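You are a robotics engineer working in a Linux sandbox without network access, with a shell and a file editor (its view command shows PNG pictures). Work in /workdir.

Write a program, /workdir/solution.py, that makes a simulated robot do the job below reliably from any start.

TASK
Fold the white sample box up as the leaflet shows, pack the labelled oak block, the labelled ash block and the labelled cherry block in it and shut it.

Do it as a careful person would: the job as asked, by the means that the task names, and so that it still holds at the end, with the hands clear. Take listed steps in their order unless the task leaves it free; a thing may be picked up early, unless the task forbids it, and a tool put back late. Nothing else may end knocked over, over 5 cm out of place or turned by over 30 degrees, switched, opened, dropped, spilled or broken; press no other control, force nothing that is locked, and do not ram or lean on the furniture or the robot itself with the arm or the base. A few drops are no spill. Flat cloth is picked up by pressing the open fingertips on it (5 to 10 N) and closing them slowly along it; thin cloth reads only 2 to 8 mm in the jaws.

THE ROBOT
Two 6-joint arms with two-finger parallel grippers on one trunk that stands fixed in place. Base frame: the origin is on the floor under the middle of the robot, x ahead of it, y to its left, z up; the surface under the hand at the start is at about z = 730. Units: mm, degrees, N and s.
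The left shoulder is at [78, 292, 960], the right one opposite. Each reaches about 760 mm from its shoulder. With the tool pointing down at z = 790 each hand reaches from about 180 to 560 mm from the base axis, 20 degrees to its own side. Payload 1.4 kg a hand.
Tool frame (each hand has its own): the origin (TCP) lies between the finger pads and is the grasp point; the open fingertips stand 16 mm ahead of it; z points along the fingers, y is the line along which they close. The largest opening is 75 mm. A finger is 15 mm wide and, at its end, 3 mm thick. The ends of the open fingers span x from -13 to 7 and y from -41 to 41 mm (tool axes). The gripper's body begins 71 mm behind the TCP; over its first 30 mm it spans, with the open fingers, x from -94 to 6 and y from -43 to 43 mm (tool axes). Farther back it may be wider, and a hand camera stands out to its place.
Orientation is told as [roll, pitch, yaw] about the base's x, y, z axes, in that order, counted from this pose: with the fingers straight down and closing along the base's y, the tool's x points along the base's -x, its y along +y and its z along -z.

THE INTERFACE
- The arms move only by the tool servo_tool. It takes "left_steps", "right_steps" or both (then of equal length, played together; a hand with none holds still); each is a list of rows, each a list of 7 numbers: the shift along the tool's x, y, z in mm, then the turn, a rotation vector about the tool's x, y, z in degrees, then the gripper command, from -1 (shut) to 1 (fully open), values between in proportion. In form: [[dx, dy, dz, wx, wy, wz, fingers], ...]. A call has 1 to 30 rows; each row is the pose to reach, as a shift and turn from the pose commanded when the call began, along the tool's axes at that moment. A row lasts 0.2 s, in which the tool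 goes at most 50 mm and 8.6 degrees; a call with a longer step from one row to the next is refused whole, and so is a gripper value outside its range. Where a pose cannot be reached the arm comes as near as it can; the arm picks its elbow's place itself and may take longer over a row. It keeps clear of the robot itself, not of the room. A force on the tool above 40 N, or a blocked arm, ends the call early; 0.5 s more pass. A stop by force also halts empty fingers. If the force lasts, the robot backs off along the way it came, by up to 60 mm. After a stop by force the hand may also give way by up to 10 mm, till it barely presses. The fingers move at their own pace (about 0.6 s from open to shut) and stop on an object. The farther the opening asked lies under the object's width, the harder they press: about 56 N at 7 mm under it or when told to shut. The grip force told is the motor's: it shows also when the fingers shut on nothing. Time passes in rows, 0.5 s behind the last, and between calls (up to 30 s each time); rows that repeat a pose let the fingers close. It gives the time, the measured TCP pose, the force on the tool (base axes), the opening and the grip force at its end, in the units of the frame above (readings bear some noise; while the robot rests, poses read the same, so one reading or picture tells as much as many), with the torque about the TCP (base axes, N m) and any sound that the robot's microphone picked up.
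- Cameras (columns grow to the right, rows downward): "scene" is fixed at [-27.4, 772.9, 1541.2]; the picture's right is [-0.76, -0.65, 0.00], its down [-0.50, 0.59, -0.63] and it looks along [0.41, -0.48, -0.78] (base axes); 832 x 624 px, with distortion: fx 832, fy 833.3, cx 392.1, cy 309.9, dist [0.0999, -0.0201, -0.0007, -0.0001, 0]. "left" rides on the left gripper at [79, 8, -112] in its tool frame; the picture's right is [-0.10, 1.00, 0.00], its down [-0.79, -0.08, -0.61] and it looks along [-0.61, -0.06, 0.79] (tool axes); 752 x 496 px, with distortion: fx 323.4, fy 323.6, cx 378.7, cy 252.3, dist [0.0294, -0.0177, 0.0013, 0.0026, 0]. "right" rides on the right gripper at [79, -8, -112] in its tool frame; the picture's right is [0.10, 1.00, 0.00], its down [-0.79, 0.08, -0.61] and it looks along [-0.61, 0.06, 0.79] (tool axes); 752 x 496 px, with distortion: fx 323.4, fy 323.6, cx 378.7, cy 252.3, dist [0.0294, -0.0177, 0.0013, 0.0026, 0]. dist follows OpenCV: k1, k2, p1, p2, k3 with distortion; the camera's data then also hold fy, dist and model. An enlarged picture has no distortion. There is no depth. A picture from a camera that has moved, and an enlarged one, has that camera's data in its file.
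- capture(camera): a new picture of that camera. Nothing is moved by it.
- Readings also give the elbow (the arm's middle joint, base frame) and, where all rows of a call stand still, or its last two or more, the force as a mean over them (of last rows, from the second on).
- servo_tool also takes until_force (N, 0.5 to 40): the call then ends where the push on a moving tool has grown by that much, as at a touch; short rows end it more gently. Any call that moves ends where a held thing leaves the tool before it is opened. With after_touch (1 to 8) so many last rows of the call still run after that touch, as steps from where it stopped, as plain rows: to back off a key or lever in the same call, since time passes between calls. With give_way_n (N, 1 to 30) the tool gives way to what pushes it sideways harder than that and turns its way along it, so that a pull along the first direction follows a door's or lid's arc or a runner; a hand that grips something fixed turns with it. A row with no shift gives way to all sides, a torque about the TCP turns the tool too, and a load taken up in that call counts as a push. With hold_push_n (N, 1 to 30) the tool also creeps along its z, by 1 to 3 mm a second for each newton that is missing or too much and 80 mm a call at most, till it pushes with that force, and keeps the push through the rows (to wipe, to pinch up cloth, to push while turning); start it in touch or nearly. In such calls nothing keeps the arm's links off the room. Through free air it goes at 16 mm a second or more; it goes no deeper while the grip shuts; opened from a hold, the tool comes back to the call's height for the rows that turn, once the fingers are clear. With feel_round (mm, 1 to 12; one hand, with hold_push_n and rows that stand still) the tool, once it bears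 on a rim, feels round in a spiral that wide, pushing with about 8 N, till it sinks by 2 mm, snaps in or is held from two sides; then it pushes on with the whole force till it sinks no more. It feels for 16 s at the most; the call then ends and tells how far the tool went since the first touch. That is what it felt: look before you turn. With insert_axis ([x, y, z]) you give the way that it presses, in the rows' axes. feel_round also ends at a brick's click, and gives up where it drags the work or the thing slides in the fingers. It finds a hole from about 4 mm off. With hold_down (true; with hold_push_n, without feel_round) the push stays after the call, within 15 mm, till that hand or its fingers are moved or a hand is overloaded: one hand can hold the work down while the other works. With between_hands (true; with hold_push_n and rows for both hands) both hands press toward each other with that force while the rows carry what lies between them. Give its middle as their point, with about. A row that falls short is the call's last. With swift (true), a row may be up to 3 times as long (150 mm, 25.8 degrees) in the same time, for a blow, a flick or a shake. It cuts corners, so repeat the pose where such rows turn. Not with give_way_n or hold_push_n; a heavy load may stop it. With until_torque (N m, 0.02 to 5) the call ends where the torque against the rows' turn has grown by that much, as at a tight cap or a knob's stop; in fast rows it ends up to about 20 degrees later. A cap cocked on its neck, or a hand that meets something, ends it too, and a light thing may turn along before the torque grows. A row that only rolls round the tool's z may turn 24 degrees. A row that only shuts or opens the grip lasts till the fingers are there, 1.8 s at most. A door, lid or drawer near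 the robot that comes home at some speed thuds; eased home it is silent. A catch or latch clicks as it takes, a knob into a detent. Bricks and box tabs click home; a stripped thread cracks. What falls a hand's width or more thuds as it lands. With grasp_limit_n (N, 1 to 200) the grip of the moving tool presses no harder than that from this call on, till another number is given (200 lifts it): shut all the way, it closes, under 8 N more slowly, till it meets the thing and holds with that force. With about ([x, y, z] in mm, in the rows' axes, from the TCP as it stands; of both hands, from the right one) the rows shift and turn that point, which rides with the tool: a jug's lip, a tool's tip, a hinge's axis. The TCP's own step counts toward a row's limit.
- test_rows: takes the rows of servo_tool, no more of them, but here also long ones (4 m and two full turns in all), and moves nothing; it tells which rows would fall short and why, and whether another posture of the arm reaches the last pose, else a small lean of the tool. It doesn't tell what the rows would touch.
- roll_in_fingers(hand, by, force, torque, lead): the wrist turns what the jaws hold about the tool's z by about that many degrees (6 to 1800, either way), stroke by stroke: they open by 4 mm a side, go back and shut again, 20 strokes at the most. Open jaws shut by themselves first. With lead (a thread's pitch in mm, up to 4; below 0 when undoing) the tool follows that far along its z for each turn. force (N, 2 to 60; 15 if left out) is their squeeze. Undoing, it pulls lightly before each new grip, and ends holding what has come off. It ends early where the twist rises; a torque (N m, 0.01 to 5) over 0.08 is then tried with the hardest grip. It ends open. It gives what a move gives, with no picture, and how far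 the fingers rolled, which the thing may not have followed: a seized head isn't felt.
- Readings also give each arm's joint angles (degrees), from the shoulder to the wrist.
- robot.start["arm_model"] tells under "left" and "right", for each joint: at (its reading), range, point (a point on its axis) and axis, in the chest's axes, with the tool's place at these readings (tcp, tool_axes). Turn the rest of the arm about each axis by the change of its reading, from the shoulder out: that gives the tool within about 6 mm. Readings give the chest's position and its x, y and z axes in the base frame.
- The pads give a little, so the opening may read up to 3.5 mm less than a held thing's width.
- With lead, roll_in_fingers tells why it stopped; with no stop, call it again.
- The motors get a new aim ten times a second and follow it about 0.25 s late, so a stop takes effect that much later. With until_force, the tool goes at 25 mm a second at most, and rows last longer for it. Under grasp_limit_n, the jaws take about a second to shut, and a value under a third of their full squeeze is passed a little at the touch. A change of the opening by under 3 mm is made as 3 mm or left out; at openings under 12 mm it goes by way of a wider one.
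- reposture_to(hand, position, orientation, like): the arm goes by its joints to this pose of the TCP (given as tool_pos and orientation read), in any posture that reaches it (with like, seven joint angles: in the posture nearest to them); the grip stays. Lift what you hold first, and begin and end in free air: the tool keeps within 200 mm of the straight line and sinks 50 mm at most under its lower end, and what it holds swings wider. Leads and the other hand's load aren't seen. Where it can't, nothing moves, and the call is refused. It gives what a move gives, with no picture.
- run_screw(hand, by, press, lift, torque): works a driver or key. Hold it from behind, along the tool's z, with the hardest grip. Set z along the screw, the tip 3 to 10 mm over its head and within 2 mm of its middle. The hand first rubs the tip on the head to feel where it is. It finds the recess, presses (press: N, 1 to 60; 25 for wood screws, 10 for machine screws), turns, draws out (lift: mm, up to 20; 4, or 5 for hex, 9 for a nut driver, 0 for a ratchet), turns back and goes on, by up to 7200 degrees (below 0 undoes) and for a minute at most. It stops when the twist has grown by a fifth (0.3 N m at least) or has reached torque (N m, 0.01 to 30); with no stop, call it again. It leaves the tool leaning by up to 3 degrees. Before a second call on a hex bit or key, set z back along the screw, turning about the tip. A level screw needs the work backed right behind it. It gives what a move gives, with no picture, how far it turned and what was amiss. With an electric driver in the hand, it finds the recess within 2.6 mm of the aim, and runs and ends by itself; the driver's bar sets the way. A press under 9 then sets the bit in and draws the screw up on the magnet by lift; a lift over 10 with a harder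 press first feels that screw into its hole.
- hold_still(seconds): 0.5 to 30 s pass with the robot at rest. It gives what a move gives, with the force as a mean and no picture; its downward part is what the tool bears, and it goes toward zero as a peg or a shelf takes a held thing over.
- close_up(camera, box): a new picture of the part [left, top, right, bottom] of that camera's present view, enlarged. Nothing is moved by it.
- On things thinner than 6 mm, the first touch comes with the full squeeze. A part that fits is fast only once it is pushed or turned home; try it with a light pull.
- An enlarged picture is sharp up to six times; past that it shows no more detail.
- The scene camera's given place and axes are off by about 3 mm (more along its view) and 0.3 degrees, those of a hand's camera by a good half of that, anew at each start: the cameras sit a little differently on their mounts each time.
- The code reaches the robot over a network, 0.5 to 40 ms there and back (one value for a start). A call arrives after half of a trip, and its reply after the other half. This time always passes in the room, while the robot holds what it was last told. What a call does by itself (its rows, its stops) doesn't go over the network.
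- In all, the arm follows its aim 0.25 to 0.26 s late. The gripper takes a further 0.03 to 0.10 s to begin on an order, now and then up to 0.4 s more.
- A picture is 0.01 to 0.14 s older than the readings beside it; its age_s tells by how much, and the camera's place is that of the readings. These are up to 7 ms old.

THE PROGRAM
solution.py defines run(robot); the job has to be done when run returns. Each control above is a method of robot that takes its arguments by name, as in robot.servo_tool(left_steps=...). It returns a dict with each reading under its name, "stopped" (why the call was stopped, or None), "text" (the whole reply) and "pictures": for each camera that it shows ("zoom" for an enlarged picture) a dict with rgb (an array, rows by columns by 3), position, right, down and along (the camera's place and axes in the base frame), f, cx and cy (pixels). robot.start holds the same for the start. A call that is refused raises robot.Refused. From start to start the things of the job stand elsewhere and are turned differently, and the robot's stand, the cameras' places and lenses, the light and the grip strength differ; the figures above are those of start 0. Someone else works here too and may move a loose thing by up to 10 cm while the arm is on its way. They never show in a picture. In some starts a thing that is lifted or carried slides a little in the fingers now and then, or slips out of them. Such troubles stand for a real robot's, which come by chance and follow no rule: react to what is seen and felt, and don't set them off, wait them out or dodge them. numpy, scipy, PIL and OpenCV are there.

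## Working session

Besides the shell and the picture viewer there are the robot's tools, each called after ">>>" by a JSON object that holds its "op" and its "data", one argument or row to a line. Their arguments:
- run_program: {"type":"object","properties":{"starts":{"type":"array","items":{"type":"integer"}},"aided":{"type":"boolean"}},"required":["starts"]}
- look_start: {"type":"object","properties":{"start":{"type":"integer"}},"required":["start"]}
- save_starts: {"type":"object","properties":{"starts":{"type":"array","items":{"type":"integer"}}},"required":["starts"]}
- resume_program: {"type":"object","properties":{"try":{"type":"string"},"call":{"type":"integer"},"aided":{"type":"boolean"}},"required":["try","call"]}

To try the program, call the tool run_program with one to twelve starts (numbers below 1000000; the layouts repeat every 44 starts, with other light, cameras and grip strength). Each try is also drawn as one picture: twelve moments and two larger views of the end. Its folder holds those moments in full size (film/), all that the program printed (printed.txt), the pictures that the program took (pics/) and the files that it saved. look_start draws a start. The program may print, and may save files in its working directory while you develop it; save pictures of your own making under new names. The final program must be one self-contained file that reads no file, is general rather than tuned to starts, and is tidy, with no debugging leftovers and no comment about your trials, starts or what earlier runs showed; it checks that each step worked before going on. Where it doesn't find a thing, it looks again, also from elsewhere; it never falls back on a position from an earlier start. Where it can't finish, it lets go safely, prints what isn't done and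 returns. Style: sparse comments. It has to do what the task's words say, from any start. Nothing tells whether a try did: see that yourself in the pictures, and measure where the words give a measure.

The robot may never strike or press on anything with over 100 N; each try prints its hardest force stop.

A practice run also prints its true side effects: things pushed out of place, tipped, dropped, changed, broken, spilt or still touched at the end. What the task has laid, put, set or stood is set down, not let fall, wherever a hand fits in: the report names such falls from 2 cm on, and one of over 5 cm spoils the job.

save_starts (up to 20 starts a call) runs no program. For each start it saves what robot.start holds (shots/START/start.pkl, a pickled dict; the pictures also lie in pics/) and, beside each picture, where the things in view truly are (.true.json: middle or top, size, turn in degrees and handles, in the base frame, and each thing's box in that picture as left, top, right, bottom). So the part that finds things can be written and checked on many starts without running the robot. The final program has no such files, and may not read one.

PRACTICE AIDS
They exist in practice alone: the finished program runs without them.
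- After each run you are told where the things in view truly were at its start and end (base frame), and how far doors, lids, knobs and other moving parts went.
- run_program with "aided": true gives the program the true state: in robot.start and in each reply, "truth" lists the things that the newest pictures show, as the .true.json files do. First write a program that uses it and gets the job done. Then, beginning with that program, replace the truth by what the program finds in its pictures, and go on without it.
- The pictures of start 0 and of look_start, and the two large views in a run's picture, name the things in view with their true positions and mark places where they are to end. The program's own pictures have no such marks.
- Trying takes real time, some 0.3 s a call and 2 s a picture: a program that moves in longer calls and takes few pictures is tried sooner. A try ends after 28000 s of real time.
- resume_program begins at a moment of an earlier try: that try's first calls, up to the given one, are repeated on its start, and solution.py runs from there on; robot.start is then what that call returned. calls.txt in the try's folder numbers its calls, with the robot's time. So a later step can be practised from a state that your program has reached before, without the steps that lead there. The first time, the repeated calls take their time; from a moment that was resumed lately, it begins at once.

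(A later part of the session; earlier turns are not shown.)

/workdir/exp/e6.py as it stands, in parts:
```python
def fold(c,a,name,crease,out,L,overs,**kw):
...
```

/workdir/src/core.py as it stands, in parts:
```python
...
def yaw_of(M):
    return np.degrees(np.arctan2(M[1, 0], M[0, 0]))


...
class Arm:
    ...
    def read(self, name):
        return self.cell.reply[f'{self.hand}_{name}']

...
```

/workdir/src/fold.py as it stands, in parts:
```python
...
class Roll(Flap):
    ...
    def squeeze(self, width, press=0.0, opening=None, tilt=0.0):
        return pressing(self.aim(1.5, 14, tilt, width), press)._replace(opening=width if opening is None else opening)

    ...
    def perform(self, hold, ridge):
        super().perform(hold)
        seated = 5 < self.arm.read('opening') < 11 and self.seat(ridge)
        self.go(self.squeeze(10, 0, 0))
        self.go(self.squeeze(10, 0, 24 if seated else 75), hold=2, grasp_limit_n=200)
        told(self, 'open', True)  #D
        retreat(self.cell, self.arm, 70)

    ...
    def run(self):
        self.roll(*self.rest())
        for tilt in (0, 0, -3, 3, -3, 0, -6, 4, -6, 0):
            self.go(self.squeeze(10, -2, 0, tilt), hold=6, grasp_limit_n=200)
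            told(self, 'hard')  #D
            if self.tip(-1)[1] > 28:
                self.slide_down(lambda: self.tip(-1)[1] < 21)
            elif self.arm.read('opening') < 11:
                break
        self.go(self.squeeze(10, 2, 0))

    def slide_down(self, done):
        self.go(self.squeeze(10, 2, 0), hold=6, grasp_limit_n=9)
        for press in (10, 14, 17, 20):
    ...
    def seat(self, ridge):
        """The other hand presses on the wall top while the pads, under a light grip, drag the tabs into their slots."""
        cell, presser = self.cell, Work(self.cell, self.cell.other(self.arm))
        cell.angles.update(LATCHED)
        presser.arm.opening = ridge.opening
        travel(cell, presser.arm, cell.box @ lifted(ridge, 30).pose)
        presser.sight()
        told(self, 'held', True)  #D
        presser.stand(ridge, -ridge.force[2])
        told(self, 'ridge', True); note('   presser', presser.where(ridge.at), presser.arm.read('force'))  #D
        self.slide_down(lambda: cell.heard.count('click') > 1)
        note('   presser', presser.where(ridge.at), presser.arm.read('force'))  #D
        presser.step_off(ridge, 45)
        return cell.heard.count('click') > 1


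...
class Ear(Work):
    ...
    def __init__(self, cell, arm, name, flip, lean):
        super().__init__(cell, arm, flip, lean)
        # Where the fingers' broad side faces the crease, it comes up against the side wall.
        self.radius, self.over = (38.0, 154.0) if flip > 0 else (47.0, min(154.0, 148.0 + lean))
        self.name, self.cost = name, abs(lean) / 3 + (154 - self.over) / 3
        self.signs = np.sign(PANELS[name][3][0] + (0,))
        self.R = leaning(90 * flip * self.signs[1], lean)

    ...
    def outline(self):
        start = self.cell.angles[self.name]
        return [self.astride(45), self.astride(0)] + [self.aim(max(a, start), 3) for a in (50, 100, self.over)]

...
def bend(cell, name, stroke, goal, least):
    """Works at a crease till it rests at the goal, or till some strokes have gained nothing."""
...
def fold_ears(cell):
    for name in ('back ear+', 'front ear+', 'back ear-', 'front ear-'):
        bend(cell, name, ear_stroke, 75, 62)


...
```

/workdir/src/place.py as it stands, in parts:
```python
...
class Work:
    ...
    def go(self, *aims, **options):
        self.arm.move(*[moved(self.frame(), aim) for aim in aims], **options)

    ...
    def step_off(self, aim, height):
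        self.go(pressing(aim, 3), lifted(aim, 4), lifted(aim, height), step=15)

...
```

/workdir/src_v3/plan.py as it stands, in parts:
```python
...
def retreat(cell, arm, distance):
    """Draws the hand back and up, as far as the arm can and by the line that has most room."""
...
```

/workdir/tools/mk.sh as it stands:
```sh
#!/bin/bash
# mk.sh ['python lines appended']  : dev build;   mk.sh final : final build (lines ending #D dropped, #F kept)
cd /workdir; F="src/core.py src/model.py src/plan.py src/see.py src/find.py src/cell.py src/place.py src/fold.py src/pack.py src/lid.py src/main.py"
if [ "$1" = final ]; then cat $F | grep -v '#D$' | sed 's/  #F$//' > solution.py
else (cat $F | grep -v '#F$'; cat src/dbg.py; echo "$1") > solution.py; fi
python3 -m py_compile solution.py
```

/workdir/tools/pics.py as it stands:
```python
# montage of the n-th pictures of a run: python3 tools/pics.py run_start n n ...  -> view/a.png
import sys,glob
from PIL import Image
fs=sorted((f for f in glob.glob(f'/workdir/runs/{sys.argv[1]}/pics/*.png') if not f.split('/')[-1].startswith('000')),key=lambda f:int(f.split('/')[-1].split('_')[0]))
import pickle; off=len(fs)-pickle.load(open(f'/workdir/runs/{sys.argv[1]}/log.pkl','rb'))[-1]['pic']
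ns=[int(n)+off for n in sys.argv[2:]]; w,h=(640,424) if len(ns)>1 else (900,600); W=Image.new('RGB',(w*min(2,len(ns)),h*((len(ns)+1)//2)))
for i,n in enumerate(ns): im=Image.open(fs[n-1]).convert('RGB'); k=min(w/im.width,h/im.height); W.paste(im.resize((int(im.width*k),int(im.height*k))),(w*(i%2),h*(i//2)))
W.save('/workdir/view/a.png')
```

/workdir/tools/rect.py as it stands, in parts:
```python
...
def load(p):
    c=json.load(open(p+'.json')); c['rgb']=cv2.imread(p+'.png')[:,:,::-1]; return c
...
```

```bash
cd /workdir; cat runs/083_start0/log.txt; tools/mk.sh 'RESUME=("077_start2",590,3); STOP=5; LIMIT=740'
```

```text
910 == shutting the lid t0 cpu1 wall0
910 -- ck
910 -- ck
910 DO Lift  left [1.0, 8.0] score 8 hold [ 55.  -83.2] [ 0.7 -0.  -0.7] -5.0 at [359. 131. -18.]
916   glance p2 [-3.9 -0.2  0.2] sup 50 0.74
927    wing g 2.5 18.0 
929    up g 2.6 14.3 p5 wing+=82 top=92 inner=89 front=90 side+=89 lid=73 tuck=93 be+=75 back=12 side-=90 box(371, 146, -19, 8)
939 check p8 t1657 sup 600 0.81 err [-2.9  1.5 -0.3] back~-0.6+-0.9 lid~30.8+-1.1 | wing+=60 top=87 inner=92 lid=30 back=0 wing-=60 be-=80 fe-=90 box(359, 127, -15, 0) 
939 -- ck
939 DO Push  left [-1.0, -24.0] score 22 hold [ 55.  -83.2] [ 0.  0. -1.] -5.0 at [356. 128. -15.]
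945   glance p10 [-0.7 -1.5  0.1] sup 62 0.91
951   glance p12 [ 1.2  2.3 -0.3] sup 72 0.85
954    124 g 74.2 0.6 p13 lid=117
963    squeezed g 74.2 0.1 p14 lid=66
965    154 g 74.2 0.0 p15 
967    loose g 74.2 0.1 p16 
971    pressed g 74.2 1.1 p17 
978 check p20 t1726 sup 549 0.84 err [-1.6  0.  -0.7] back~-1.3+-0.8 lid~66.9+-0.8 wing+~59.2+-1.2 wing-~62.2+-1.4 |  
985 check p23 t1746 sup 469 0.79 err [-1.4  0.7 -0.6] back~-1.5+-0.8 lid~67.3+-0.9 |  
985 -- ck
985 DO Push  left [-1.0, -24.0] score 13 hold [ 55.  -83.2] [ 0.  0. -1.] -5.0 at [358. 127. -16.]
990   glance p25 [-2.9 -0.9  0.5] sup 67 0.91
996   glance p27 [ 0.  0. -0.] sup 0 0.00
999    124 g 74.2 0.1 p28 inner=95 box(359, 123, -16, 0)
1008    squeezed g 74.2 0.1 p29 top=85
1010    154 g 74.2 0.1 p30 
1012    loose g 74.2 0.1 p31 
1016    pressed g 74.0 0.0 p32 
1023 check p35 t1807 sup 560 0.82 err [-2.5  1.4 -0.2] back~-2.3+-0.9 lid~67.7+-1.0 wing+~62.1+-2.0 wing-~62.1+-1.1 |  
1030 check p38 t1828 sup 622 0.81 err [-1.8  2.5 -0.3] back~-1.0+-0.9 lid~66.8+-0.9 |  
1030 -- ck
1030 DO Push  left [-1.0, -12.0] score 8 hold [ 55.  -83.2] [ 0.  0. -1.] -5.0 at [357. 126. -16.]
1035   glance p40 [-1.1 -2.6  0.4] sup 64 0.90
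1041   glance p42 [ 1.5  0.2 -0.5] sup 13 0.94
1044    124 g 74.2 0.1 p43 
1053    squeezed g 74.2 0.0 p44 
1055    154 g 74.2 0.0 p45 
1057    loose g 74.2 0.0 p46 
1061    pressed g 74.0 0.0 p47 
1068 check p50 t1892 sup 547 0.81 err [-3.2  1.  -0.7] back~-2.3+-0.9 lid~67.8+-1.0 wing+~62.7+-2.0 wing-~61.4+-1.1 |  
1075 check p53 t1914 sup 672 0.80 err [-2.6  2.1 -0.7] back~-0.5+-0.7 lid~66.4+-0.7 |  
1075 -- ck
1075 Traceback (most recent call last):
  File "solution.py", line 2582, in run
    try: _run(robot)
         ~~~~^^^^^^^
  File "solution.py", line 2493, in run
    steps[0][1](cell)
    ~~~~~~~~~~~^^^^^^
  File "solution.py", line 2473, in shut
    perform(cell, Shutting(cell), ['back', 'lid', 'wing+', 'wing-'], 2.0)
    ~~~~~~~^^^^^^^^^^^^^^^^^^^^^^^^^^^^^^^^^^^^^^^^^^^^^^^^^^^^^^^^^^^^^^
  File "solution.py", line 1602, in perform
    checkpoint(cell)  #D
    ~~~~~~~~~~^^^^^^
  File "solution.py", line 2564, in checkpoint
    if LIMIT and SPY.n>LIMIT: raise KeyError('limit')
                              ^^^^^^^^^^^^^^^^^^^^^^^
KeyError: 'limit'
```

>>> {"op": "resume_program", "data": {
  "try": "077_start2",
  "call": 590,
  "aided": true
}}

```text
start 2: the program ran to its end; ended at 1243 s after 106 calls; force stops 0; side effects: none; picture: runs/084_start2/film.png
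truly, at the start (base frame, mm): white sample box middle [312.0, 55.0, 731.0], turned 20.0 degrees; labelled oak block middle [346.0, -227.0, 751.0], turned -100.0 degrees; white sample box inside top [311.0, 57.0, 733.0], turned 20.0 degrees; labelled ash block middle [425.0, -241.0, 751.0], turned -100.0 degrees; labelled cherry block middle [504.0, -254.0, 751.0], turned -100.0 degrees; white sample box left side middle [199.0, 13.0, 731.0], turned to 0.0 degrees (shut 90.0, open 0.0); white sample box front wall middle [351.0, -49.0, 731.0], turned to -0.0 degrees (shut 90.0, open 0.0); white sample box left front ear middle [238.0, -92.0, 731.0], turned to -0.0 degrees (shut 90.0, open 0.0); white sample box wall top middle [360.0, -75.0, 731.0], turned to -0.0 degrees (shut 90.0, open 0.0); white sample box back wall middle [273.0, 159.0, 731.0], turned to -0.0 degrees (shut 90.0, open 0.0); white sample box left back ear middle [161.0, 116.0, 731.0], turned to 0.0 degrees (shut 90.0, open 0.0); white sample box inner wall middle [370.0, -100.0, 731.0], turned to 0.0 degrees (shut 90.0, open 0.0); order board middle [425.0, -241.0, 736.0], turned -100.0 degrees; white sample box right side middle [425.0, 97.0, 731.0], turned to 0.0 degrees (shut 90.0, open 0.0); white sample box right front ear middle [464.0, -8.0, 731.0], turned to -0.0 degrees (shut 90.0, open 0.0); white sample box right back ear middle [387.0, 200.0, 731.0], turned to 0.0 degrees (shut 90.0, open 0.0)
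truly, at the end (base frame, mm): white sample box middle [370.0, 54.0, 732.0], turned 20.0 degrees; labelled oak block middle [346.0, -228.0, 751.0], turned -99.0 degrees; white sample box inside top [369.0, 55.0, 733.0], turned 20.0 degrees; labelled ash block middle [425.0, -241.0, 751.0], turned -99.0 degrees; labelled cherry block middle [504.0, -254.0, 751.0], turned -99.0 degrees; white sample box lid flap middle [262.0, 352.0, 732.0], turned to 0.0 degrees (shut 90.0, open 0.0); white sample box right lid wing middle [399.0, 298.0, 732.0], turned to 0.8 degrees (shut 90.0, open 0.0); white sample box lid middle [296.0, 257.0, 731.0], turned to 0.0 degrees (shut 90.0, open 0.0); order board middle [425.0, -242.0, 736.0], turned -99.0 degrees; white sample box right back ear middle [406.0, 163.0, 756.0], turned to 74.5 degrees (shut 90.0, open 0.0); white sample box left lid wing middle [191.0, 222.0, 732.0], turned to 0.3 degrees (shut 90.0, open 0.0); white sample box back wall middle [332.0, 158.0, 732.0], turned to -0.0 degrees (shut 90.0, open 0.0); white sample box left back ear middle [274.0, 112.0, 756.0], turned to 80.5 degrees (shut 90.0, open 0.0); white sample box right side middle [461.0, 87.0, 756.0], turned to 88.9 degrees (shut 90.0, open 0.0); white sample box left front ear middle [335.0, -48.0, 756.0], turned to 89.6 degrees (shut 90.0, open 0.0); white sample box wall top middle [398.0, -25.0, 780.0], turned to 79.3 degrees (shut 90.0, open 0.0)
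truly, parts that move: white sample box left side turns from 90 (shut) to 0 (open) degrees: 0 at the start, 0 to 88.9 on the way, 88.9 at the end; white sample box front wall turns from 90 (shut) to 0 (open) degrees: -0 at the start, -0 to 91.7 on the way, 89.5 at the end; white sample box left front ear turns from 90 (shut) to 0 (open) degrees: -0 at the start, -0 to 97.5 on the way, 89.6 at the end; white sample box wall top turns from 90 (shut) to 0 (open) degrees: -0 at the start, -2 to 80.8 on the way, 79.3 at the end; white sample box back wall turns from 90 (shut) to 0 (open) degrees: -0 at the start, -0.2 to -0 on the way, -0 at the end; white sample box left back ear turns from 90 (shut) to 0 (open) degrees: 0 at the start, 0 to 80.6 on the way, 80.5 at the end; white sample box inner wall turns from 90 (shut) to 0 (open) degrees: 0 at the start, 0 to 122.4 on the way, 99.7 at the end; white sample box right side turns from 90 (shut) to 0 (open) degrees: 0 at the start, 0 to 88.9 on the way, 88.9 at the end
The box is folded, packed and shut.
```

```bash
cd /workdir; cat runs/084_start2/log.txt
```

```text
590 == raising the front wall t0 cpu1 wall0
590 -- ck
590 -- ck
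590 DO Raise front right [0.0, 1.0, 0.0, 14.0] score 23 hold [ 0. 65.] [ 0.  -0.6 -0.8] -14.0 at [360.  51.  19.]
595   glance p2 [ 0.9  0.1 -0.2] sup 103 0.95
599    touch left -1.9 -1.9
603   glance p4 [-2.7 -1.4 -0.2] sup 63 0.95
606    touch right -4.6 -4.6
607    edge g 30.8 2.3 [92.4 -0.2] [62.6  7.8] 
609    up g 30.6 1.0 [56.3 67.5] [26.6 75. ] p5 inner=28 be-=81 top=12 be+=75 front=32 side-=82 fe+=80 side+=84 fe-=80 box(368, 57, 20, 0)
612    grasp g 2.1 50.7 [35.5 48.4] [33.7 49.4] p6 inner=12 top=1 front=49
618    stood g 2.1 51.0 [ 2.2 61.9] [ 0.1 62. ] p7 inner=7 top=-2 front=84 side-=80 fe+=88 side+=80 fe-=88
623    deep g 3.0 14.8 [13.7 48.3] [10.7 48.6] p8 top=5 front=76 fe-=86
625    bent g 4.4 15.8 [42.9 26.3] [38.6 25.4] p9 inner=17 top=57 front=30 fe+=80 fe-=80
634 check p12 t1150 sup 649 0.93 err [-6.9 -5.2 -1.5] front~42.6+-0.9 inner~39.7+-6.4 | inner=12 top=29 front=42 
634 == locking the front wall t1150 cpu3 wall82
634 -- ck
634 -- ck
634 DO Roll front right [-40.0, 1.0, 10.0, 8.0] score 6 hold [ 0. 65.] [ 0.  -0.7 -0.7] -16.0 hold [ 72.  -82.5] [-0.3 -0.2 -0.9] -21.0 at [361.  51.  19.]
639   glance p14 [ 0.8  0.3 -0.2] sup 89 0.83
642    touch left -0.9 -2.8
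646   glance p16 [-0.4 -1.9 -0.1] sup 146 0.86
661    rolled g 42.8 1.4 [ 5.1 14.1] [-37.7  14.8] p17 inner=84 top=51 front=87 side-=86 fe+=89 side+=86 fe-=89 box(369, 55, 20, 0)
662   !! stopped in row 8 (right hand): the held thing left the tool; the commanded  
664    hard g 8.3 59.2 [ 3.8 13.3] [-4.5 13.2] 
672   glance p19 [ 0.9 -1.8 -0.1] sup 8 0.71
673    held g 8.3 59.1 [ 3.4 11.7] [-4.9 11.6] p20 inner=122 top=58 front=91 side-=88 side+=88
676    ridge g 8.3 59.0 [ 3.6 11.1] [-4.7 11. ] p21 
676    presser [ 73.7 -80.6  50.1] [0.7, 1.7, 23.1]
679   !!  click, click
680    down g 9.2 10.6 [3.4 6.5] [-5.8  6.5] p22 inner=100 top=81
680    presser [ 73.8 -79.5  48. ] [0.8, 1.5, 22.7]
682   !! ch, approached as far as the arm can: row 7 (row 7: the arm would meet the other arm; short by 7.0 mm and 1.0 degrees)
682 TROUBLE the right arm was stopped
683    peek p23 
693 check p26 t1235 sup 599 0.88 err [-7.2 -6.  -1.6] front~88.8+-0.7 inner~134.4+-10.0 | top=79 BAD inner:134/179 fe+:76/90 fe-:76/90
696    peek p27 
696 END t1243 cpu8 wall196 mem294
```

```bash
cd /workdir; for r in 076_start0 076_start1 076_start2 076_start4 076_start12 076_start17 077_start2; do echo $r; awk '/DO Ear/{printf "%s %s %s %s %s %s %s score %s | ", $1,$4,$5,$6,$7,$8,$9,$11; e=1} e&&/ over /{ $1="";$2=""; printf "%s | ", $0} e&&/^[0-9]+ check/{for(i=1;i<=NF;i++) if($i=="|") k=i; s=""; for(i=k+1;i<=NF;i++) s=s" "$i; print s; e=0}' runs/$r/log.txt | cut -c1-210; done
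```

```text
076_start0
280 back ear+ left [-1.0, 0.0] score score hold |   g 2.9 37.7 p89 side+=87 be+=134 box(358, 195, 30, 0) |  side+=84 be+=74
323 front ear+ left [1.0, -12.0] score score hold |   g 3.1 34.0 p100 front=2 fe+=122 back=-2 box(392, 249, -14, 2) |  front=0 fe+=69 side+=81 back=0 box(387, 252, -12, 0)
347 back ear- left [1.0, 0.0] score score hold |   g 2.3 34.8 p106 inner=2 front=-4 side-=88 be-=145 box(385, 253, -12, 1) |  front=-1 side-=82 be-=81
392 front ear- left [-1.0, 24.0] score score hold |   g 2.3 35.0 p117 fe-=142 side-=89 |  fe-=80 side-=83
076_start1
285 back ear+ left [-1.0, 0.0] score score hold |   g 3.6 32.1 p89 side+=85 be+=127 box(357, 81, 15, 0) |  side+=80 be+=71 box(362, 80, 13, 0)
309 front ear+ right [1.0, 12.0] score score hold |   g 2.3 30.8 p95 fe+=144 side+=90 |  fe+=80 BAD side+:83/90
354 back ear- left [1.0, -12.0] score score hold |   g 2.4 31.3 p106 side-=90 be-=145 |  side-=81 be-=81
400 front ear- right [-1.0, -12.0] score score hold |   g 2.3 30.0 p117 fe-=144 side-=89 |  fe-=80 side-=82 BAD inner:6/0
076_start2
430 back ear+ left [-1.0, 0.0] score score hold |   g 2.8 40.0 p132 side+=88 be+=134 box(367, 49, 24, 0) |  side+=82 be+=75
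454 front ear+ right [1.0, 24.0] score score hold |   g 2.3 35.8 p138 side+=90 fe+=144 |  side+=84 BAD fe+:81/144
498 back ear- left [1.0, -12.0] score score hold |   g 2.3 36.3 p149 side-=90 be-=144 |  side-=82 be-=81
542 front ear- right [-1.0, 0.0] score score hold |   g 2.3 34.1 p160 side-=88 fe-=144 |  side-=82 fe-=80
076_start4
322 back ear+ left [-1.0, 0.0] score score hold |   g 3.7 37.7 p102 be+=125 box(385, 224, 39, 0) |  side+=80 be+=70 box(389, 225, 38, 0)
365 front ear+ left [1.0, -12.0] score score hold |   g 3.4 34.9 p113 front=2 top=2 fe+=127 box(416, 228, -9, 5) |  front=0 top=0 side+=78 fe+=71 box(407, 233, -6, 0)
391 back ear- left [1.0, 0.0] score score hold |   g 2.2 35.2 p119 side-=90 be-=144 front=-2 |  side-=82 be-=81
436 front ear- left [-1.0, 24.0] score score hold |   g 2.2 34.9 p130 side-=89 fe-=143 |  side-=82 fe-=80
076_start12
308 back ear+ left [-1.0, 0.0] score score hold |   g 3.1 34.1 p96 be+=125 box(390, 123, -31, 1) |  side+=80 be+=70 box(394, 123, -32, 0) BAD inner:5/0
353 front ear+ right [1.0, 0.0] score score hold |   g 3.8 34.4 p107 fe+=121 side+=83 box(379, 115, -24, 0) |  fe+=68 side+=80 box(383, 115, -23, 0)
377 back ear- left [1.0, 0.0] score score hold |   g 2.4 33.4 p113 side-=89 be-=144 |  side-=82 be-=80
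421 front ear- left [-1.0, 24.0] score score hold |   g 2.1 34.5 p124 fe-=144 side-=89 side+=84 |  fe-=80 side-=82
076_start17
479 back ear+ left [-1.0, 0.0] score score hold |   g 3.1 35.0 p143 side+=86 be+=131 box(403, 174, 26, 0) |  side+=82 be+=73 box(407, 174, 25, 0)
525 front ear+ right [1.0, 24.0] score score hold |   g 2.2 32.6 p154 side+=88 fe+=145 |  side+=84 fe+=81
575 back ear- left [1.0, 0.0] score score hold |   g 2.2 34.7 p166 side-=89 be-=144 |  side-=82 be-=81
621 front ear- right [-1.0, 0.0] score score hold |   g 0.0 31.2 p177 side-=78 | 
647 front ear- right [-1.0, 0.0] score score hold |   g 0.0 32.8 p183 | 
673 front ear- right [-1.0, 0.0] score score hold |   g 0.0 33.6 p189 | 
719 front ear- right [-1.0, 12.0] score score hold |   g 0.0 32.0 p200 | 
745 front ear- right [-1.0, 12.0] score score hold |   g 0.0 13.5 p206 | 
771 front ear- right [-1.0, 24.0] score score hold |   g 0.0 32.6 p212 | 
816 front ear- left [-1.0, 24.0] score score hold |   g 2.5 34.9 p223 side-=89 fe-=141 front=-2 |  side-=82 fe-=79
077_start2
```

```bash
cd /workdir; python3 tools/pics.py 083_start0 5 13 14 28
```

```text
(no output)
```

View /workdir/view/a.png

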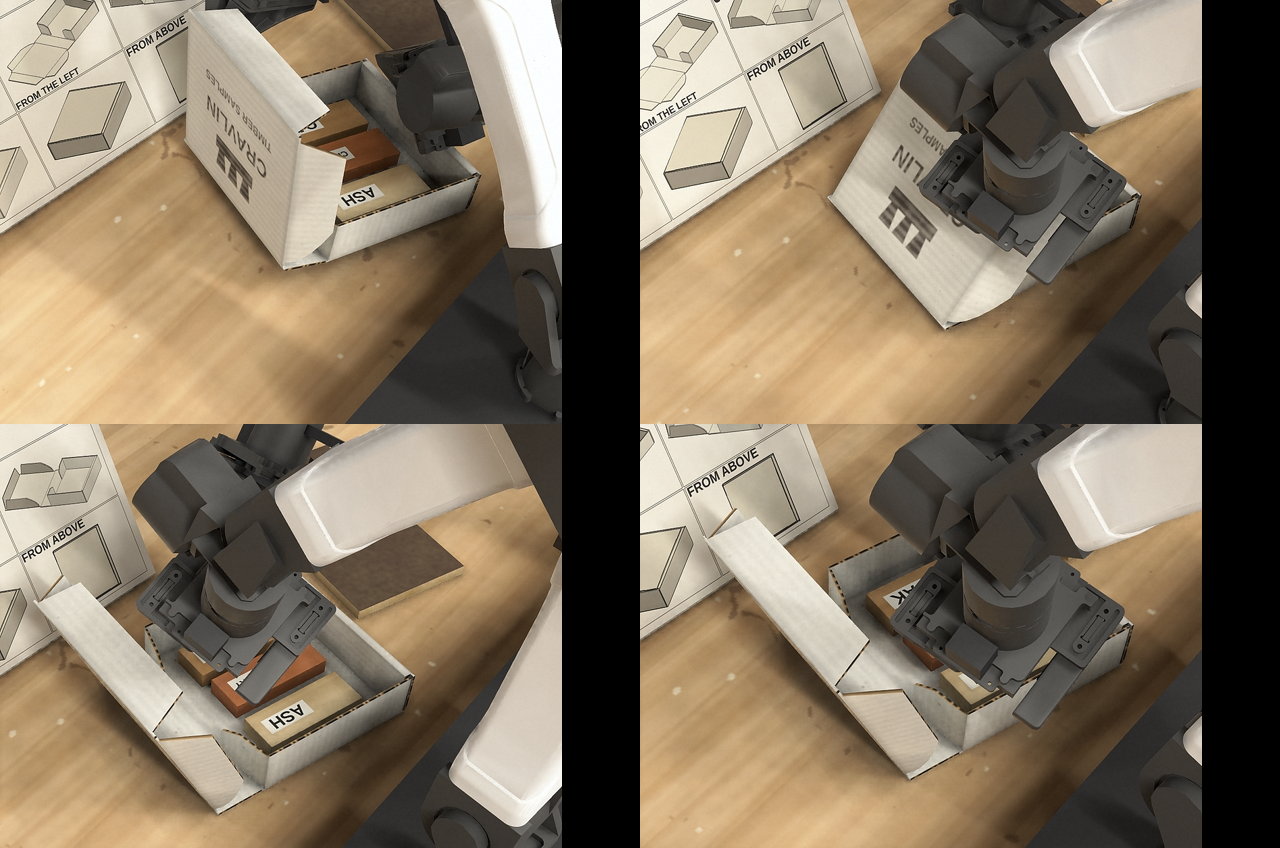

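```bash
cd /workdir; python3 - <<'E'
p='src/fold.py'; s=open(p).read()
s=s.replace("(38.0, 154.0) if flip > 0 else (47.0, min(154.0, 148.0 + lean))","(40.0, 165.0) if flip > 0 else (47.0, min(165.0, 162.0 + lean))")
s=s.replace("abs(lean) / 3 + (154 - self.over) / 3","abs(lean) / 3 + (165 - self.over) / 2")
s=s.replace("for a in (50, 100, self.over)]","for a in (55, 110, self.over)]")
s=s.replace("bend(cell, name, ear_stroke, 75, 62)","bend(cell, name, ear_stroke, 80, 62)")
s=s.replace("""        presser.step_off(ridge, 45)
""","""        self.go(self.squeeze(10, 2, 0))
        presser.step_off(ridge, 8)
        retreat(cell, presser.arm, 50)
""")
s=s.replace("""        self.go(self.squeeze(10, 0, 0))
        self.go(self.squeeze(10, 0, 24 if seated else 75)""","""        self.go(self.squeeze(10, 0, 24 if seated else 75)""")
open(p,'w').write(s)
E
cat tools/fakes.sh; cat tools/fake.py; python3 - <<'E'
import pickle
L=pickle.load(open('/workdir/layouts.pkl','rb'))
print(type(L), list(L.items())[:1] if isinstance(L,dict) else L[0])
E
```

```text
#!/bin/bash
# offline dry run of the given layouts on two CPUs
cd /workdir; export OMP_NUM_THREADS=1 OPENBLAS_NUM_THREADS=1; L=("$@"); A=(); B=(); for i in "${!L[@]}"; do (( i % 2 )) && B+=(${L[$i]}) || A+=(${L[$i]}); done
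python3 tools/fake.py ${A[@]} > /tmp/fa.txt 2>&1 & python3 tools/fake.py ${B[@]} > /tmp/fb.txt 2>&1; wait
cat /tmp/fa.txt /tmp/fb.txt | sed 's/The box is folded.*/OK/; s/Not done: \([a-z]* [a-z]* [a-z]*\).*(/\1 (/' | sort -n | tr '\n' ';'
# dry run of solution.py (dev build) with an ideal robot and ideal sight: python3 tools/fake.py layouts...   -> /tmp/fake/N/log.txt
import sys,pickle,numpy as np,time,os
src=open('/workdir/solution.py').read(); LAY=pickle.load(open('/workdir/layouts.pkl','rb'))
def one(i):
    os.makedirs(f'/tmp/fake/{i}',exist_ok=True); os.chdir(f'/tmp/fake/{i}'); G={}; exec(src,G); L=LAY[i]; g=type('g',(),G)
    st=pickle.load(open(f'/workdir/shots/{i}/start.pkl','rb')); blocks=dict(L['blocks'])
    class R:
        Refused=RuntimeError
        def __init__(s): s.start=st; s.r={k:v for k,v in st.items() if k not in('pictures','arm_model')}; s.r["stopped"]=None; s.r["text"]=""
        def servo_tool(s,**kw):
            for h,a in G['SPY'].cell.arms.items():
                rows=kw.get(h+'_steps')
                if rows:
                    s.r[h+'_joint angles']=list(np.insert(a.q,2,0)); o=(rows[-1][6]+1)*37.5; s.r[h+'_opening']=o if o>1.5 else s.thick; n=len(rows)
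            s.r["time"]+=0.5+0.2*n
            return dict(s.r)
        thick=2.4
        def __getattr__(s,n): return lambda **kw: {**s.r,'pictures':{}}
    def survey(c):
        E=L['edge']; c.box=L['box']; c.table_edge=E[0,3]+(E[1,3]-150)*np.tan(np.radians(g.yaw_of(E)))
        c.obstacles={'leaflet':g.leaflet_block(L['leaflet']),'board':(L['board'],g.vec(-70,-125,-12),g.vec(70,125,30))}; g.note('edge',round(c.table_edge),'leaflet',L['leaflet'][:2,3])
    def check(c,*w):
        shown={n for x in w for n in g.family(x)}
        for a in c.arms.values(): g.go_look(c,a,c.card(above=-9)[:-1:6],focus=c.card(shown or g.PANELS,-9)[:-1:3])
    def scout(c,a,spot,earlier=(),radius=130):
        ring=np.arange(0,360,20); g.go_look(c,a,spot+radius*np.c_[g.cos(ring),g.sin(ring),0*ring],earlier,(280,420),(0,28))
        return [g.Block(n,p,1) for n,p in blocks.items() if g.lid_slope(c)<170 and np.linalg.norm((p[:3,3]-spot)[:2])<radius+60]
    pb,db=G['pack_block'],G['drag_block']
    def pack_block(c,a,b,way,grasp): R.thick=41; pb(c,a,b,way,grasp); R.thick=2.4; blocks[b.name]=way[-1]
    def drag_block(c,a,b,o):
        db(c,a,b,o); d=g.apply(a.goal(),g.TIP)-b.pose[:3,3]; d[2]=0; blocks[b.name]=g.T(p=d)@b.pose; g.note('dragged',d,a.goal()[:3,2])
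    G.update(check=check,glance=lambda c,a:0,peek=lambda *a:0,scout=scout,sight_block=lambda *a:np.eye(4),pack_block=pack_block,drag_block=drag_block); G['STEPS'][0]=('find',survey)
    def wrap(cls,f):
        r=G[cls].run
        def run(w):
            R.thick=(48 if getattr(w,'name','')=='inner' else 64) if cls=='Pinch' else 8 if cls=='Roll' else 2.4; r(w); R.thick=2.4; f(w,w.cell.angles)
        G[cls].run=run
    def roll(w,A): A.update(G['LATCHED']); w.cell.heard='click, click'
    wrap('Raise',lambda w,A:A.update(front=20.,top=14.,inner=8.)); wrap('Roll',roll); wrap('Pinch',lambda w,A:A.update({w.name:6. if A[w.name]<3 else 14.})); wrap('Hook',lambda w,A:A.update({w.name:99. if w.name=='tuck' else 82.}))
    wrap('Tilt',lambda w,A:A.update({w.name:82.})); wrap('Nip',lambda w,A:A.update({w.name:60.})); wrap('Ear',lambda w,A:A.update({w.name:.62*(w.over-12)})); wrap('Lift',lambda w,A:A.update(back=25.,lid=11.)); wrap('Push',lambda w,A:A.update(G['lid_angles'](181)))
    print(i,end=' '); G['run'](R()); sys.stdout.flush()
for i in sys.argv[1:]: one(int(i))
<class 'dict'> [(0, {'box': array([[ 9.92546152e-01,  1.21869343e-01,  0.00000000e+00,
         3.36000000e+02],
       [-1.21869343e-01,  9.92546152e-01,  0.00000000e+00,
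         2.46000000e+02],
       [ 0.00000000e+00,  0.00000000e+00,  1.00000000e+00,
         7.30000000e+02],
       [ 0.00000000e+00,  0.00000000e+00,  0.00000000e+00,
         1.00000000e+00]]), 'leaflet': array([[ 9.96992941e-01,  7.74924207e-02,  0.00000000e+00,
         5.63000000e+02],
       [-7.74924207e-02,  9.96992941e-01,  0.00000000e+00,
         2.82000000e+02],
       [ 0.00000000e+00,  0.00000000e+00,  1.00000000e+00,
         7.30000000e+02],
       [ 0.00000000e+00,  0.00000000e+00,  0.00000000e+00,
         1.00000000e+00]]), 'edge': array([[  1.,   0.,   0., 170.],
       [  0.,   1.,   0., 150.],
       [  0.,   0.,   1., 730.],
       [  0.,   0.,   0.,   1.]]), 'board': array([[ 3.25568154e-01, -9.45518576e-01,  0.00000000e+00,
         4.41000000e+02],
       [ 9.45518576e-01,  3.25568154e-01,  0.00000000e+00,
        -1.17000000e+02],
       [ 0.00000000e+00,  0.00000000e+00,  1.00000000e+00,
         7.30000000e+02],
       [ 0.00000000e+00,  0.00000000e+00,  0.00000000e+00,
         1.00000000e+00]]), 'blocks': {'oak': array([[ 3.25568154e-01, -9.45518576e-01,  0.00000000e+00,
         5.17000000e+02],
       [ 9.45518576e-01,  3.25568154e-01,  0.00000000e+00,
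        -1.43000000e+02],
       [ 0.00000000e+00,  0.00000000e+00,  1.00000000e+00,
         7.51000000e+02],
       [ 0.00000000e+00,  0.00000000e+00,  0.00000000e+00,
         1.00000000e+00]]), 'ash': array([[ 3.25568154e-01, -9.45518576e-01,  0.00000000e+00,
         4.41000000e+02],
       [ 9.45518576e-01,  3.25568154e-01,  0.00000000e+00,
        -1.17000000e+02],
       [ 0.00000000e+00,  0.00000000e+00,  1.00000000e+00,
         7.51000000e+02],
       [ 0.00000000e+00,  0.00000000e+00,  0.00000000e+00,
         1.00000000e+00]]), 'cherry': array([[ 3.25568154e-01, -9.45518576e-01,  0.00000000e+00,
         3.66000000e+02],
       [ 9.45518576e-01,  3.25568154e-01,  0.00000000e+00,
        -9.00000000e+01],
       [ 0.00000000e+00,  0.00000000e+00,  1.00000000e+00,
         7.51000000e+02],
       [ 0.00000000e+00,  0.00000000e+00,  0.00000000e+00,
         1.00000000e+00]])}})]
```

```bash
cd /workdir; for n in 3 7 8 11 14 28 35; do echo "--- $n"; grep -A14 "== packing" /tmp/fake/$n/log.txt | grep -v "ck\|blocks p" | cut -c1-170 | head -12; done
```

```text
--- 3
409    searched 32 25 (array([375., 125.]), -18)
409   carry left side- (0, -1, 0) 27 1.0
414    wall g 2.4 0.0 
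420 DO Put  right [1.0, 24.0] score 25 at [375. 125. -18.]
427 dragged [ -0. -70.   0.] [ 0.  0. -1.]
441 dragged [-31.1 -32.6   0. ] [-0. -0. -1.]
450 dragged [-31.1 -32.6   0. ] [ 0.  0. -1.]
--- 7
391    searched 24 24 (array([375., 100.]), -18)
391   carry left side- (0, -1, 0) 27 1.0
396    wall g 2.4 0.0 
402 DO Put  right [1.0, 24.0] score 24 at [375. 100. -18.]
409    held 41 0.1 touch 0.0
422    held 41 0.1 touch 0.0
435 dragged [-45.   -0.4   0. ] [-0. -0. -1.]
--- 8
414    searched 47 17 (array([360., 150.]), -18)
414   carry left side+ (0, -1, 0) 28 1.0
419    wall g 2.4 0.0 
425 DO Put  right [1.0, 24.0] score 17 at [360. 150. -18.]
432    held 41 0.0 touch 0.0
445    held 41 0.0 touch 0.0
458 dragged [-29.5 -34.    0. ] [-0.  0. -1.]
--- 11
399    searched 47 20 (array([405., 100.]), -18)
399   carry left side- (0, -1, 0) 28 1.0
404    wall g 2.4 0.0 
410 DO Put  right [1.0, 24.0] score 21 at [405. 100. -18.]
417    held 41 0.0 touch 0.0
430    held 41 0.0 touch 0.0
443 dragged [-36.5 -26.3   0. ] [-0.  0. -1.]
--- 14
469    searched 81 -11 (array([435.,  75.]), 0)
469   carry left side+ (-35, 1, -15) 7 1.0
474    wall g 2.4 0.0 
480    searched 100 -8 False
482 END t1208 cpu712 wall139 mem426
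--- 28
378    searched 86 14 (array([375., 125.]), -9)
378   carry left side- (0, -1, 0) 27 1.0
383    wall g 2.4 0.1 
389 DO Put  right [1.0, 24.0] score 14 at [375. 125.  -9.]
396    held 41 0.2 touch 0.0
410    held 41 0.2 touch 0.0
423 dragged [-31.7 -31.9   0. ] [ 0.  0. -1.]
--- 35
424    searched 108 10 (array([345., 125.]), -18)
424   carry left side+ (0, -1, 0) 26 1.0
429    wall g 2.4 0.0 
435 DO Put  right [1.0, 24.0] score 10 at [345. 125. -18.]
442    held 41 0.0 touch 0.0
455    held 41 0.0 touch 0.0
468 dragged [-37.3 -25.1   0. ] [-0.  0. -1.]
```

```bash
cd /workdir; cat tools/env.py; grep "^[0-9]* pack \|dragged" /tmp/fake/3/log.txt /tmp/fake/7/log.txt /tmp/fake/8/log.txt | cut -c1-140 | head -40; tools/mk.sh; python3 - <<'E'
exec(open('/workdir/tools/env.py').read())
LAY=pickle.load(open('/workdir/layouts.pkl','rb'))
for i,L in LAY.items():
    E=L['edge']; print(i,'box',L['box'][:2,3].round(),round(yaw_of(L['box'])),'edge',round(E[0,3]),'leaf',L['leaflet'][:2,3].round(),round(yaw_of(L['leaflet'])),'board',L['board'][:2,3].round(),round(yaw_of(L['board'])))
E
```

```text
# offline planning helpers: exec(open('tools/env.py').read()); c=cell_for(layout)
import pickle,os,sys,time
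os.chdir('/tmp'); exec(open('/workdir/solution.py').read()); LOG=sys.stdout; LAY=pickle.load(open('/workdir/layouts.pkl','rb'))
def cell_for(i,free=False):
    class R: start=pickle.load(open(f'/workdir/shots/{i}/start.pkl','rb'))
    c=Cell(R()); L=LAY[i]; E=L['edge']; c.box=L['box']; c.table_edge=E[0,3]+(E[1,3]-150)*np.tan(np.radians(yaw_of(E)))
    c.obstacles={} if free else {'leaflet':leaflet_block(L['leaflet']),'board':(L['board'],vec(-70,-125,-12),vec(70,125,30))}
    return c
/tmp/fake/3/log.txt:422 pack 0 3 oak -28 u 53 [ 0.2  0.  -1. ] [-21.5   0.   15.1]
/tmp/fake/3/log.txt:427 dragged [ -0. -70.   0.] [ 0.  0. -1.]
/tmp/fake/3/log.txt:435 pack 0 2 oak -28 u 53 [ 0.2  0.  -1. ] [-21.5   0.   15.1]
/tmp/fake/3/log.txt:441 dragged [-31.1 -32.6   0. ] [-0. -0. -1.]
/tmp/fake/3/log.txt:445 pack 0 3 oak -28 u 53 [ 0.2  0.  -1. ] [-21.5   0.   15.1]
/tmp/fake/3/log.txt:450 dragged [-31.1 -32.6   0. ] [ 0.  0. -1.]
/tmp/fake/3/log.txt:453 pack 0 3 ash -28 u 53 [ 0.2  0.  -1. ] [-21.5   0.   15.1]
/tmp/fake/3/log.txt:458 dragged [ 0. 70.  0.] [ 0.  0. -1.]
/tmp/fake/3/log.txt:461 pack 0 3 ash -28 u 53 [ 0.2  0.  -1. ] [-21.5   0.   15.1]
/tmp/fake/3/log.txt:466 dragged [ -0. -70.   0.] [ 0.  0. -1.]
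/tmp/fake/3/log.txt:469 pack 0 3 ash -28 u 53 [ 0.2  0.  -1. ] [-21.5   0.   15.1]
/tmp/fake/3/log.txt:474 dragged [ 0. 70.  0.] [ 0.  0. -1.]
/tmp/fake/3/log.txt:477 pack 0 3 ash -28 u 53 [ 0.2  0.  -1. ] [-21.5   0.   15.1]
/tmp/fake/3/log.txt:482 dragged [ -0. -70.   0.] [ 0.  0. -1.]
/tmp/fake/3/log.txt:485 pack 0 3 ash -28 u 53 [ 0.2  0.  -1. ] [-21.5   0.   15.1]
/tmp/fake/3/log.txt:490 dragged [ 0. 70.  0.] [ 0.  0. -1.]
/tmp/fake/3/log.txt:493 pack 0 3 ash -28 u 53 [ 0.2  0.  -1. ] [-21.5   0.   15.1]
/tmp/fake/3/log.txt:498 dragged [ -0. -70.   0.] [ 0.  0. -1.]
/tmp/fake/3/log.txt:501 pack 0 3 ash -28 u 53 [ 0.2  0.  -1. ] [-21.5   0.   15.1]
/tmp/fake/3/log.txt:506 dragged [ 0. 70.  0.] [ 0.  0. -1.]
/tmp/fake/3/log.txt:509 pack 0 3 ash -28 u 53 [ 0.2  0.  -1. ] [-21.5   0.   15.1]
/tmp/fake/3/log.txt:514 dragged [ -0. -70.   0.] [ 0.  0. -1.]
/tmp/fake/3/log.txt:517 pack 0 3 ash -28 u 53 [ 0.2  0.  -1. ] [-21.5   0.   15.1]
/tmp/fake/3/log.txt:522 dragged [ 0. 70.  0.] [ 0.  0. -1.]
/tmp/fake/7/log.txt:404 pack 0 3 oak 22 u 53 [ 0.4  0.  -0.9] [-0.1  0.  15.5]
/tmp/fake/7/log.txt:417 pack 1 2 ash 24 u -53 [ 0.2  0.  -1. ] [ 3.5  0.  15.1]
/tmp/fake/7/log.txt:430 pack 2 1 cherry -7 u 0 [ 0.2  0.  -1. ] [ 3.5  0.  15.1]
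/tmp/fake/7/log.txt:435 dragged [-45.   -0.4   0. ] [-0. -0. -1.]
/tmp/fake/7/log.txt:438 pack 2 1 cherry -21 u 0 [ 0.  0. -1.] [-23.5   0.   14. ]
/tmp/fake/7/log.txt:443 dragged [-45.   -0.4   0. ] [-0.  0. -1.]
/tmp/fake/7/log.txt:446 pack 2 1 cherry -41 u 0 [ 0.2  0.  -1. ] [28.5  0.  15.1]
/tmp/fake/7/log.txt:451 dragged [-46.8  -5.5   0. ] [-0.  -0.1 -1. ]
/tmp/fake/7/log.txt:457 pack 2 1 cherry -52 u 0 [ 0.  0. -1.] [ 1.5  0.  14. ]
/tmp/fake/7/log.txt:463 dragged [-44.9   2.9   0. ] [-0. -0. -1.]
/tmp/fake/7/log.txt:469 pack 2 1 cherry -63 u 0 [ 0.  0. -1.] [ 1.5  0.  14. ]
/tmp/fake/7/log.txt:476 pack 2 1 cherry -63 u 0 [ 0.  0. -1.] [ 1.5  0.  14. ]
/tmp/fake/7/log.txt:483 pack 2 1 cherry -63 u 0 [ 0.  0. -1.] [ 1.5  0.  14. ]
/tmp/fake/7/log.txt:490 pack 2 1 cherry -63 u 0 [ 0.  0. -1.] [ 1.5  0.  14. ]
/tmp/fake/7/log.txt:497 pack 2 1 cherry -63 u 0 [ 0.  0. -1.] [ 1.5  0.  14. ]
/tmp/fake/7/log.txt:504 pack 2 1 cherry -63 u 0 [ 0.  0. -1.] [ 1.5  0.  14. ]
0 box [336. 246.] -7 edge 170 leaf [563. 282.] -4 board [ 441. -117.] 71
1 box [307.  78.] -8 edge 170 leaf [579. 159.] -9 board [ 434. -264.] 38
2 box [312.  55.] 20 edge 170 leaf [584. 191.] -10 board [ 425. -241.] -100
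3 box [356. 238.] 0 edge 170 leaf [579. 313.] -2 board [ 250. -111.] 180
4 box [402. 246.] 16 edge 170 leaf [579. 382.] 6 board [ 449. -115.] -114
5 box [422.  60.] 0 edge 135 leaf [675.  89.] 19 board [ 597. -298.] -100
6 box [337. 215.] 27 edge 170 leaf [627. 367.] -13 board [ 353. -139.] 118
7 box [324. 151.] -16 edge 147 leaf [563. 202.] -12 board [ 322. -242.] 135
8 box [311. 240.] 4 edge 170 leaf [563. 265.] -4 board [ 309. -119.] -160
9 box [383.  70.] -33 edge 144 leaf [680.  95.] -10 board [ 366. -321.] 14
10 box [338. 111.] 10 edge 170 leaf [627. 239.] -3 board [ 500. -255.] -15
11 box [392. 182.] -3 edge 170 leaf [627. 271.] 18 board [ 323. -207.] -157
12 box [424. 129.] -4 edge 267 leaf [712. 153.] 3 board [ 477. -242.] -75
13 box [468. 112.] -8 edge 273 leaf [728. 185.] -8 board [ 500. -238.] 157
14 box [465. 184.] -15 edge 318 leaf [771. 329.] -6 board [ 490. -110.] 105
15 box [312. 142.] 32 edge 170 leaf [563. 153.] 3 board [ 426. -213.] -97
16 box [502. 134.] 4 edge 312 leaf [770.  79.] 13 board [ 572. -276.] -83
17 box [469. 211.] 22 edge 315 leaf [765. 356.] 3 board [ 669. -116.] 66
18 box [379. 123.] -6 edge 225 leaf [664. 180.] 15 board [ 486. -252.] 165
19 box [326. 117.] 36 edge 170 leaf [573. 191.] 4 board [ 409. -261.] -17
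20 box [384. 238.] 5 edge 170 leaf [611. 351.] 1 board [ 477. -157.] -147
21 box [424. 157.] -21 edge 225 leaf [675. 266.] -6 board [ 556. -205.] -44
22 box [422. 121.] 35 edge 150 leaf [712. 217.] -9 board [ 437. -274.] -103
23 box [525. 127.] 18 edge 318 leaf [771. 106.] -11 board [ 482. -251.] -68
24 box [406.  96.] 9 edge 153 leaf [723. 223.] 1 board [ 601. -213.] -34
25 box [432. 138.] -6 edge 267 leaf [728. 281.] 10 board [ 566. -218.] -130
26 box [493. 233.] -5 edge 267 leaf [723. 249.] 9 board [ 647. -154.] 159
27 box [486. 216.] -8 edge 270 leaf [712. 372.] -10 board [ 472. -100.] -78
28 box [350. 113.] 29 edge 170 leaf [563. 212.] 8 board [ 305. -164.] -121
29 box [377. 130.] -12 edge 170 leaf [573. 217.] 0 board [ 352. -165.] 92
30 box [281. 143.] 33 edge 170 leaf [579. 207.] 8 board [ 406. -158.] -73
31 box [397.  64.] -20 edge 228 leaf [669. 207.] -8 board [ 580. -260.] -153
32 box [484. 106.] 10 edge 270 leaf [712. 201.] -1 board [ 443. -252.] 160
33 box [347. 243.] -17 edge 170 leaf [579. 159.] 7 board [ 388. -156.] 61
34 box [367. 235.] -1 edge 170 leaf [627. 292.] -9 board [ 525. -159.] -92
35 box [278. 134.] 27 edge 170 leaf [573. 180.] 10 board [ 275. -248.] -132
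36 box [493. 214.] 5 edge 273 leaf [712. 313.] -8 board [ 550. -154.] -150
37 box [410. 167.] 21 edge 170 leaf [611. 292.] 4 board [ 330. -118.] -85
38 box [425.  49.] -2 edge 267 leaf [723. 137.] 11 board [ 504. -294.] -98
39 box [476. 171.] -16 edge 318 leaf [781. 110.] 9 board [ 532. -230.] 0
40 box [467. 226.] -11 edge 318 leaf [765. 324.] -10 board [ 634. -140.] -24
41 box [458. 119.] 7 edge 270 leaf [717. 313.] 3 board [ 590. -148.] -61
42 box [391. 199.] -4 edge 147 leaf [621. 260.] -13 board [ 442. -174.] -21
43 box [385. 279.] 19 edge 210 leaf [621. 409.] -7 board [ 363. -111.] -129
```

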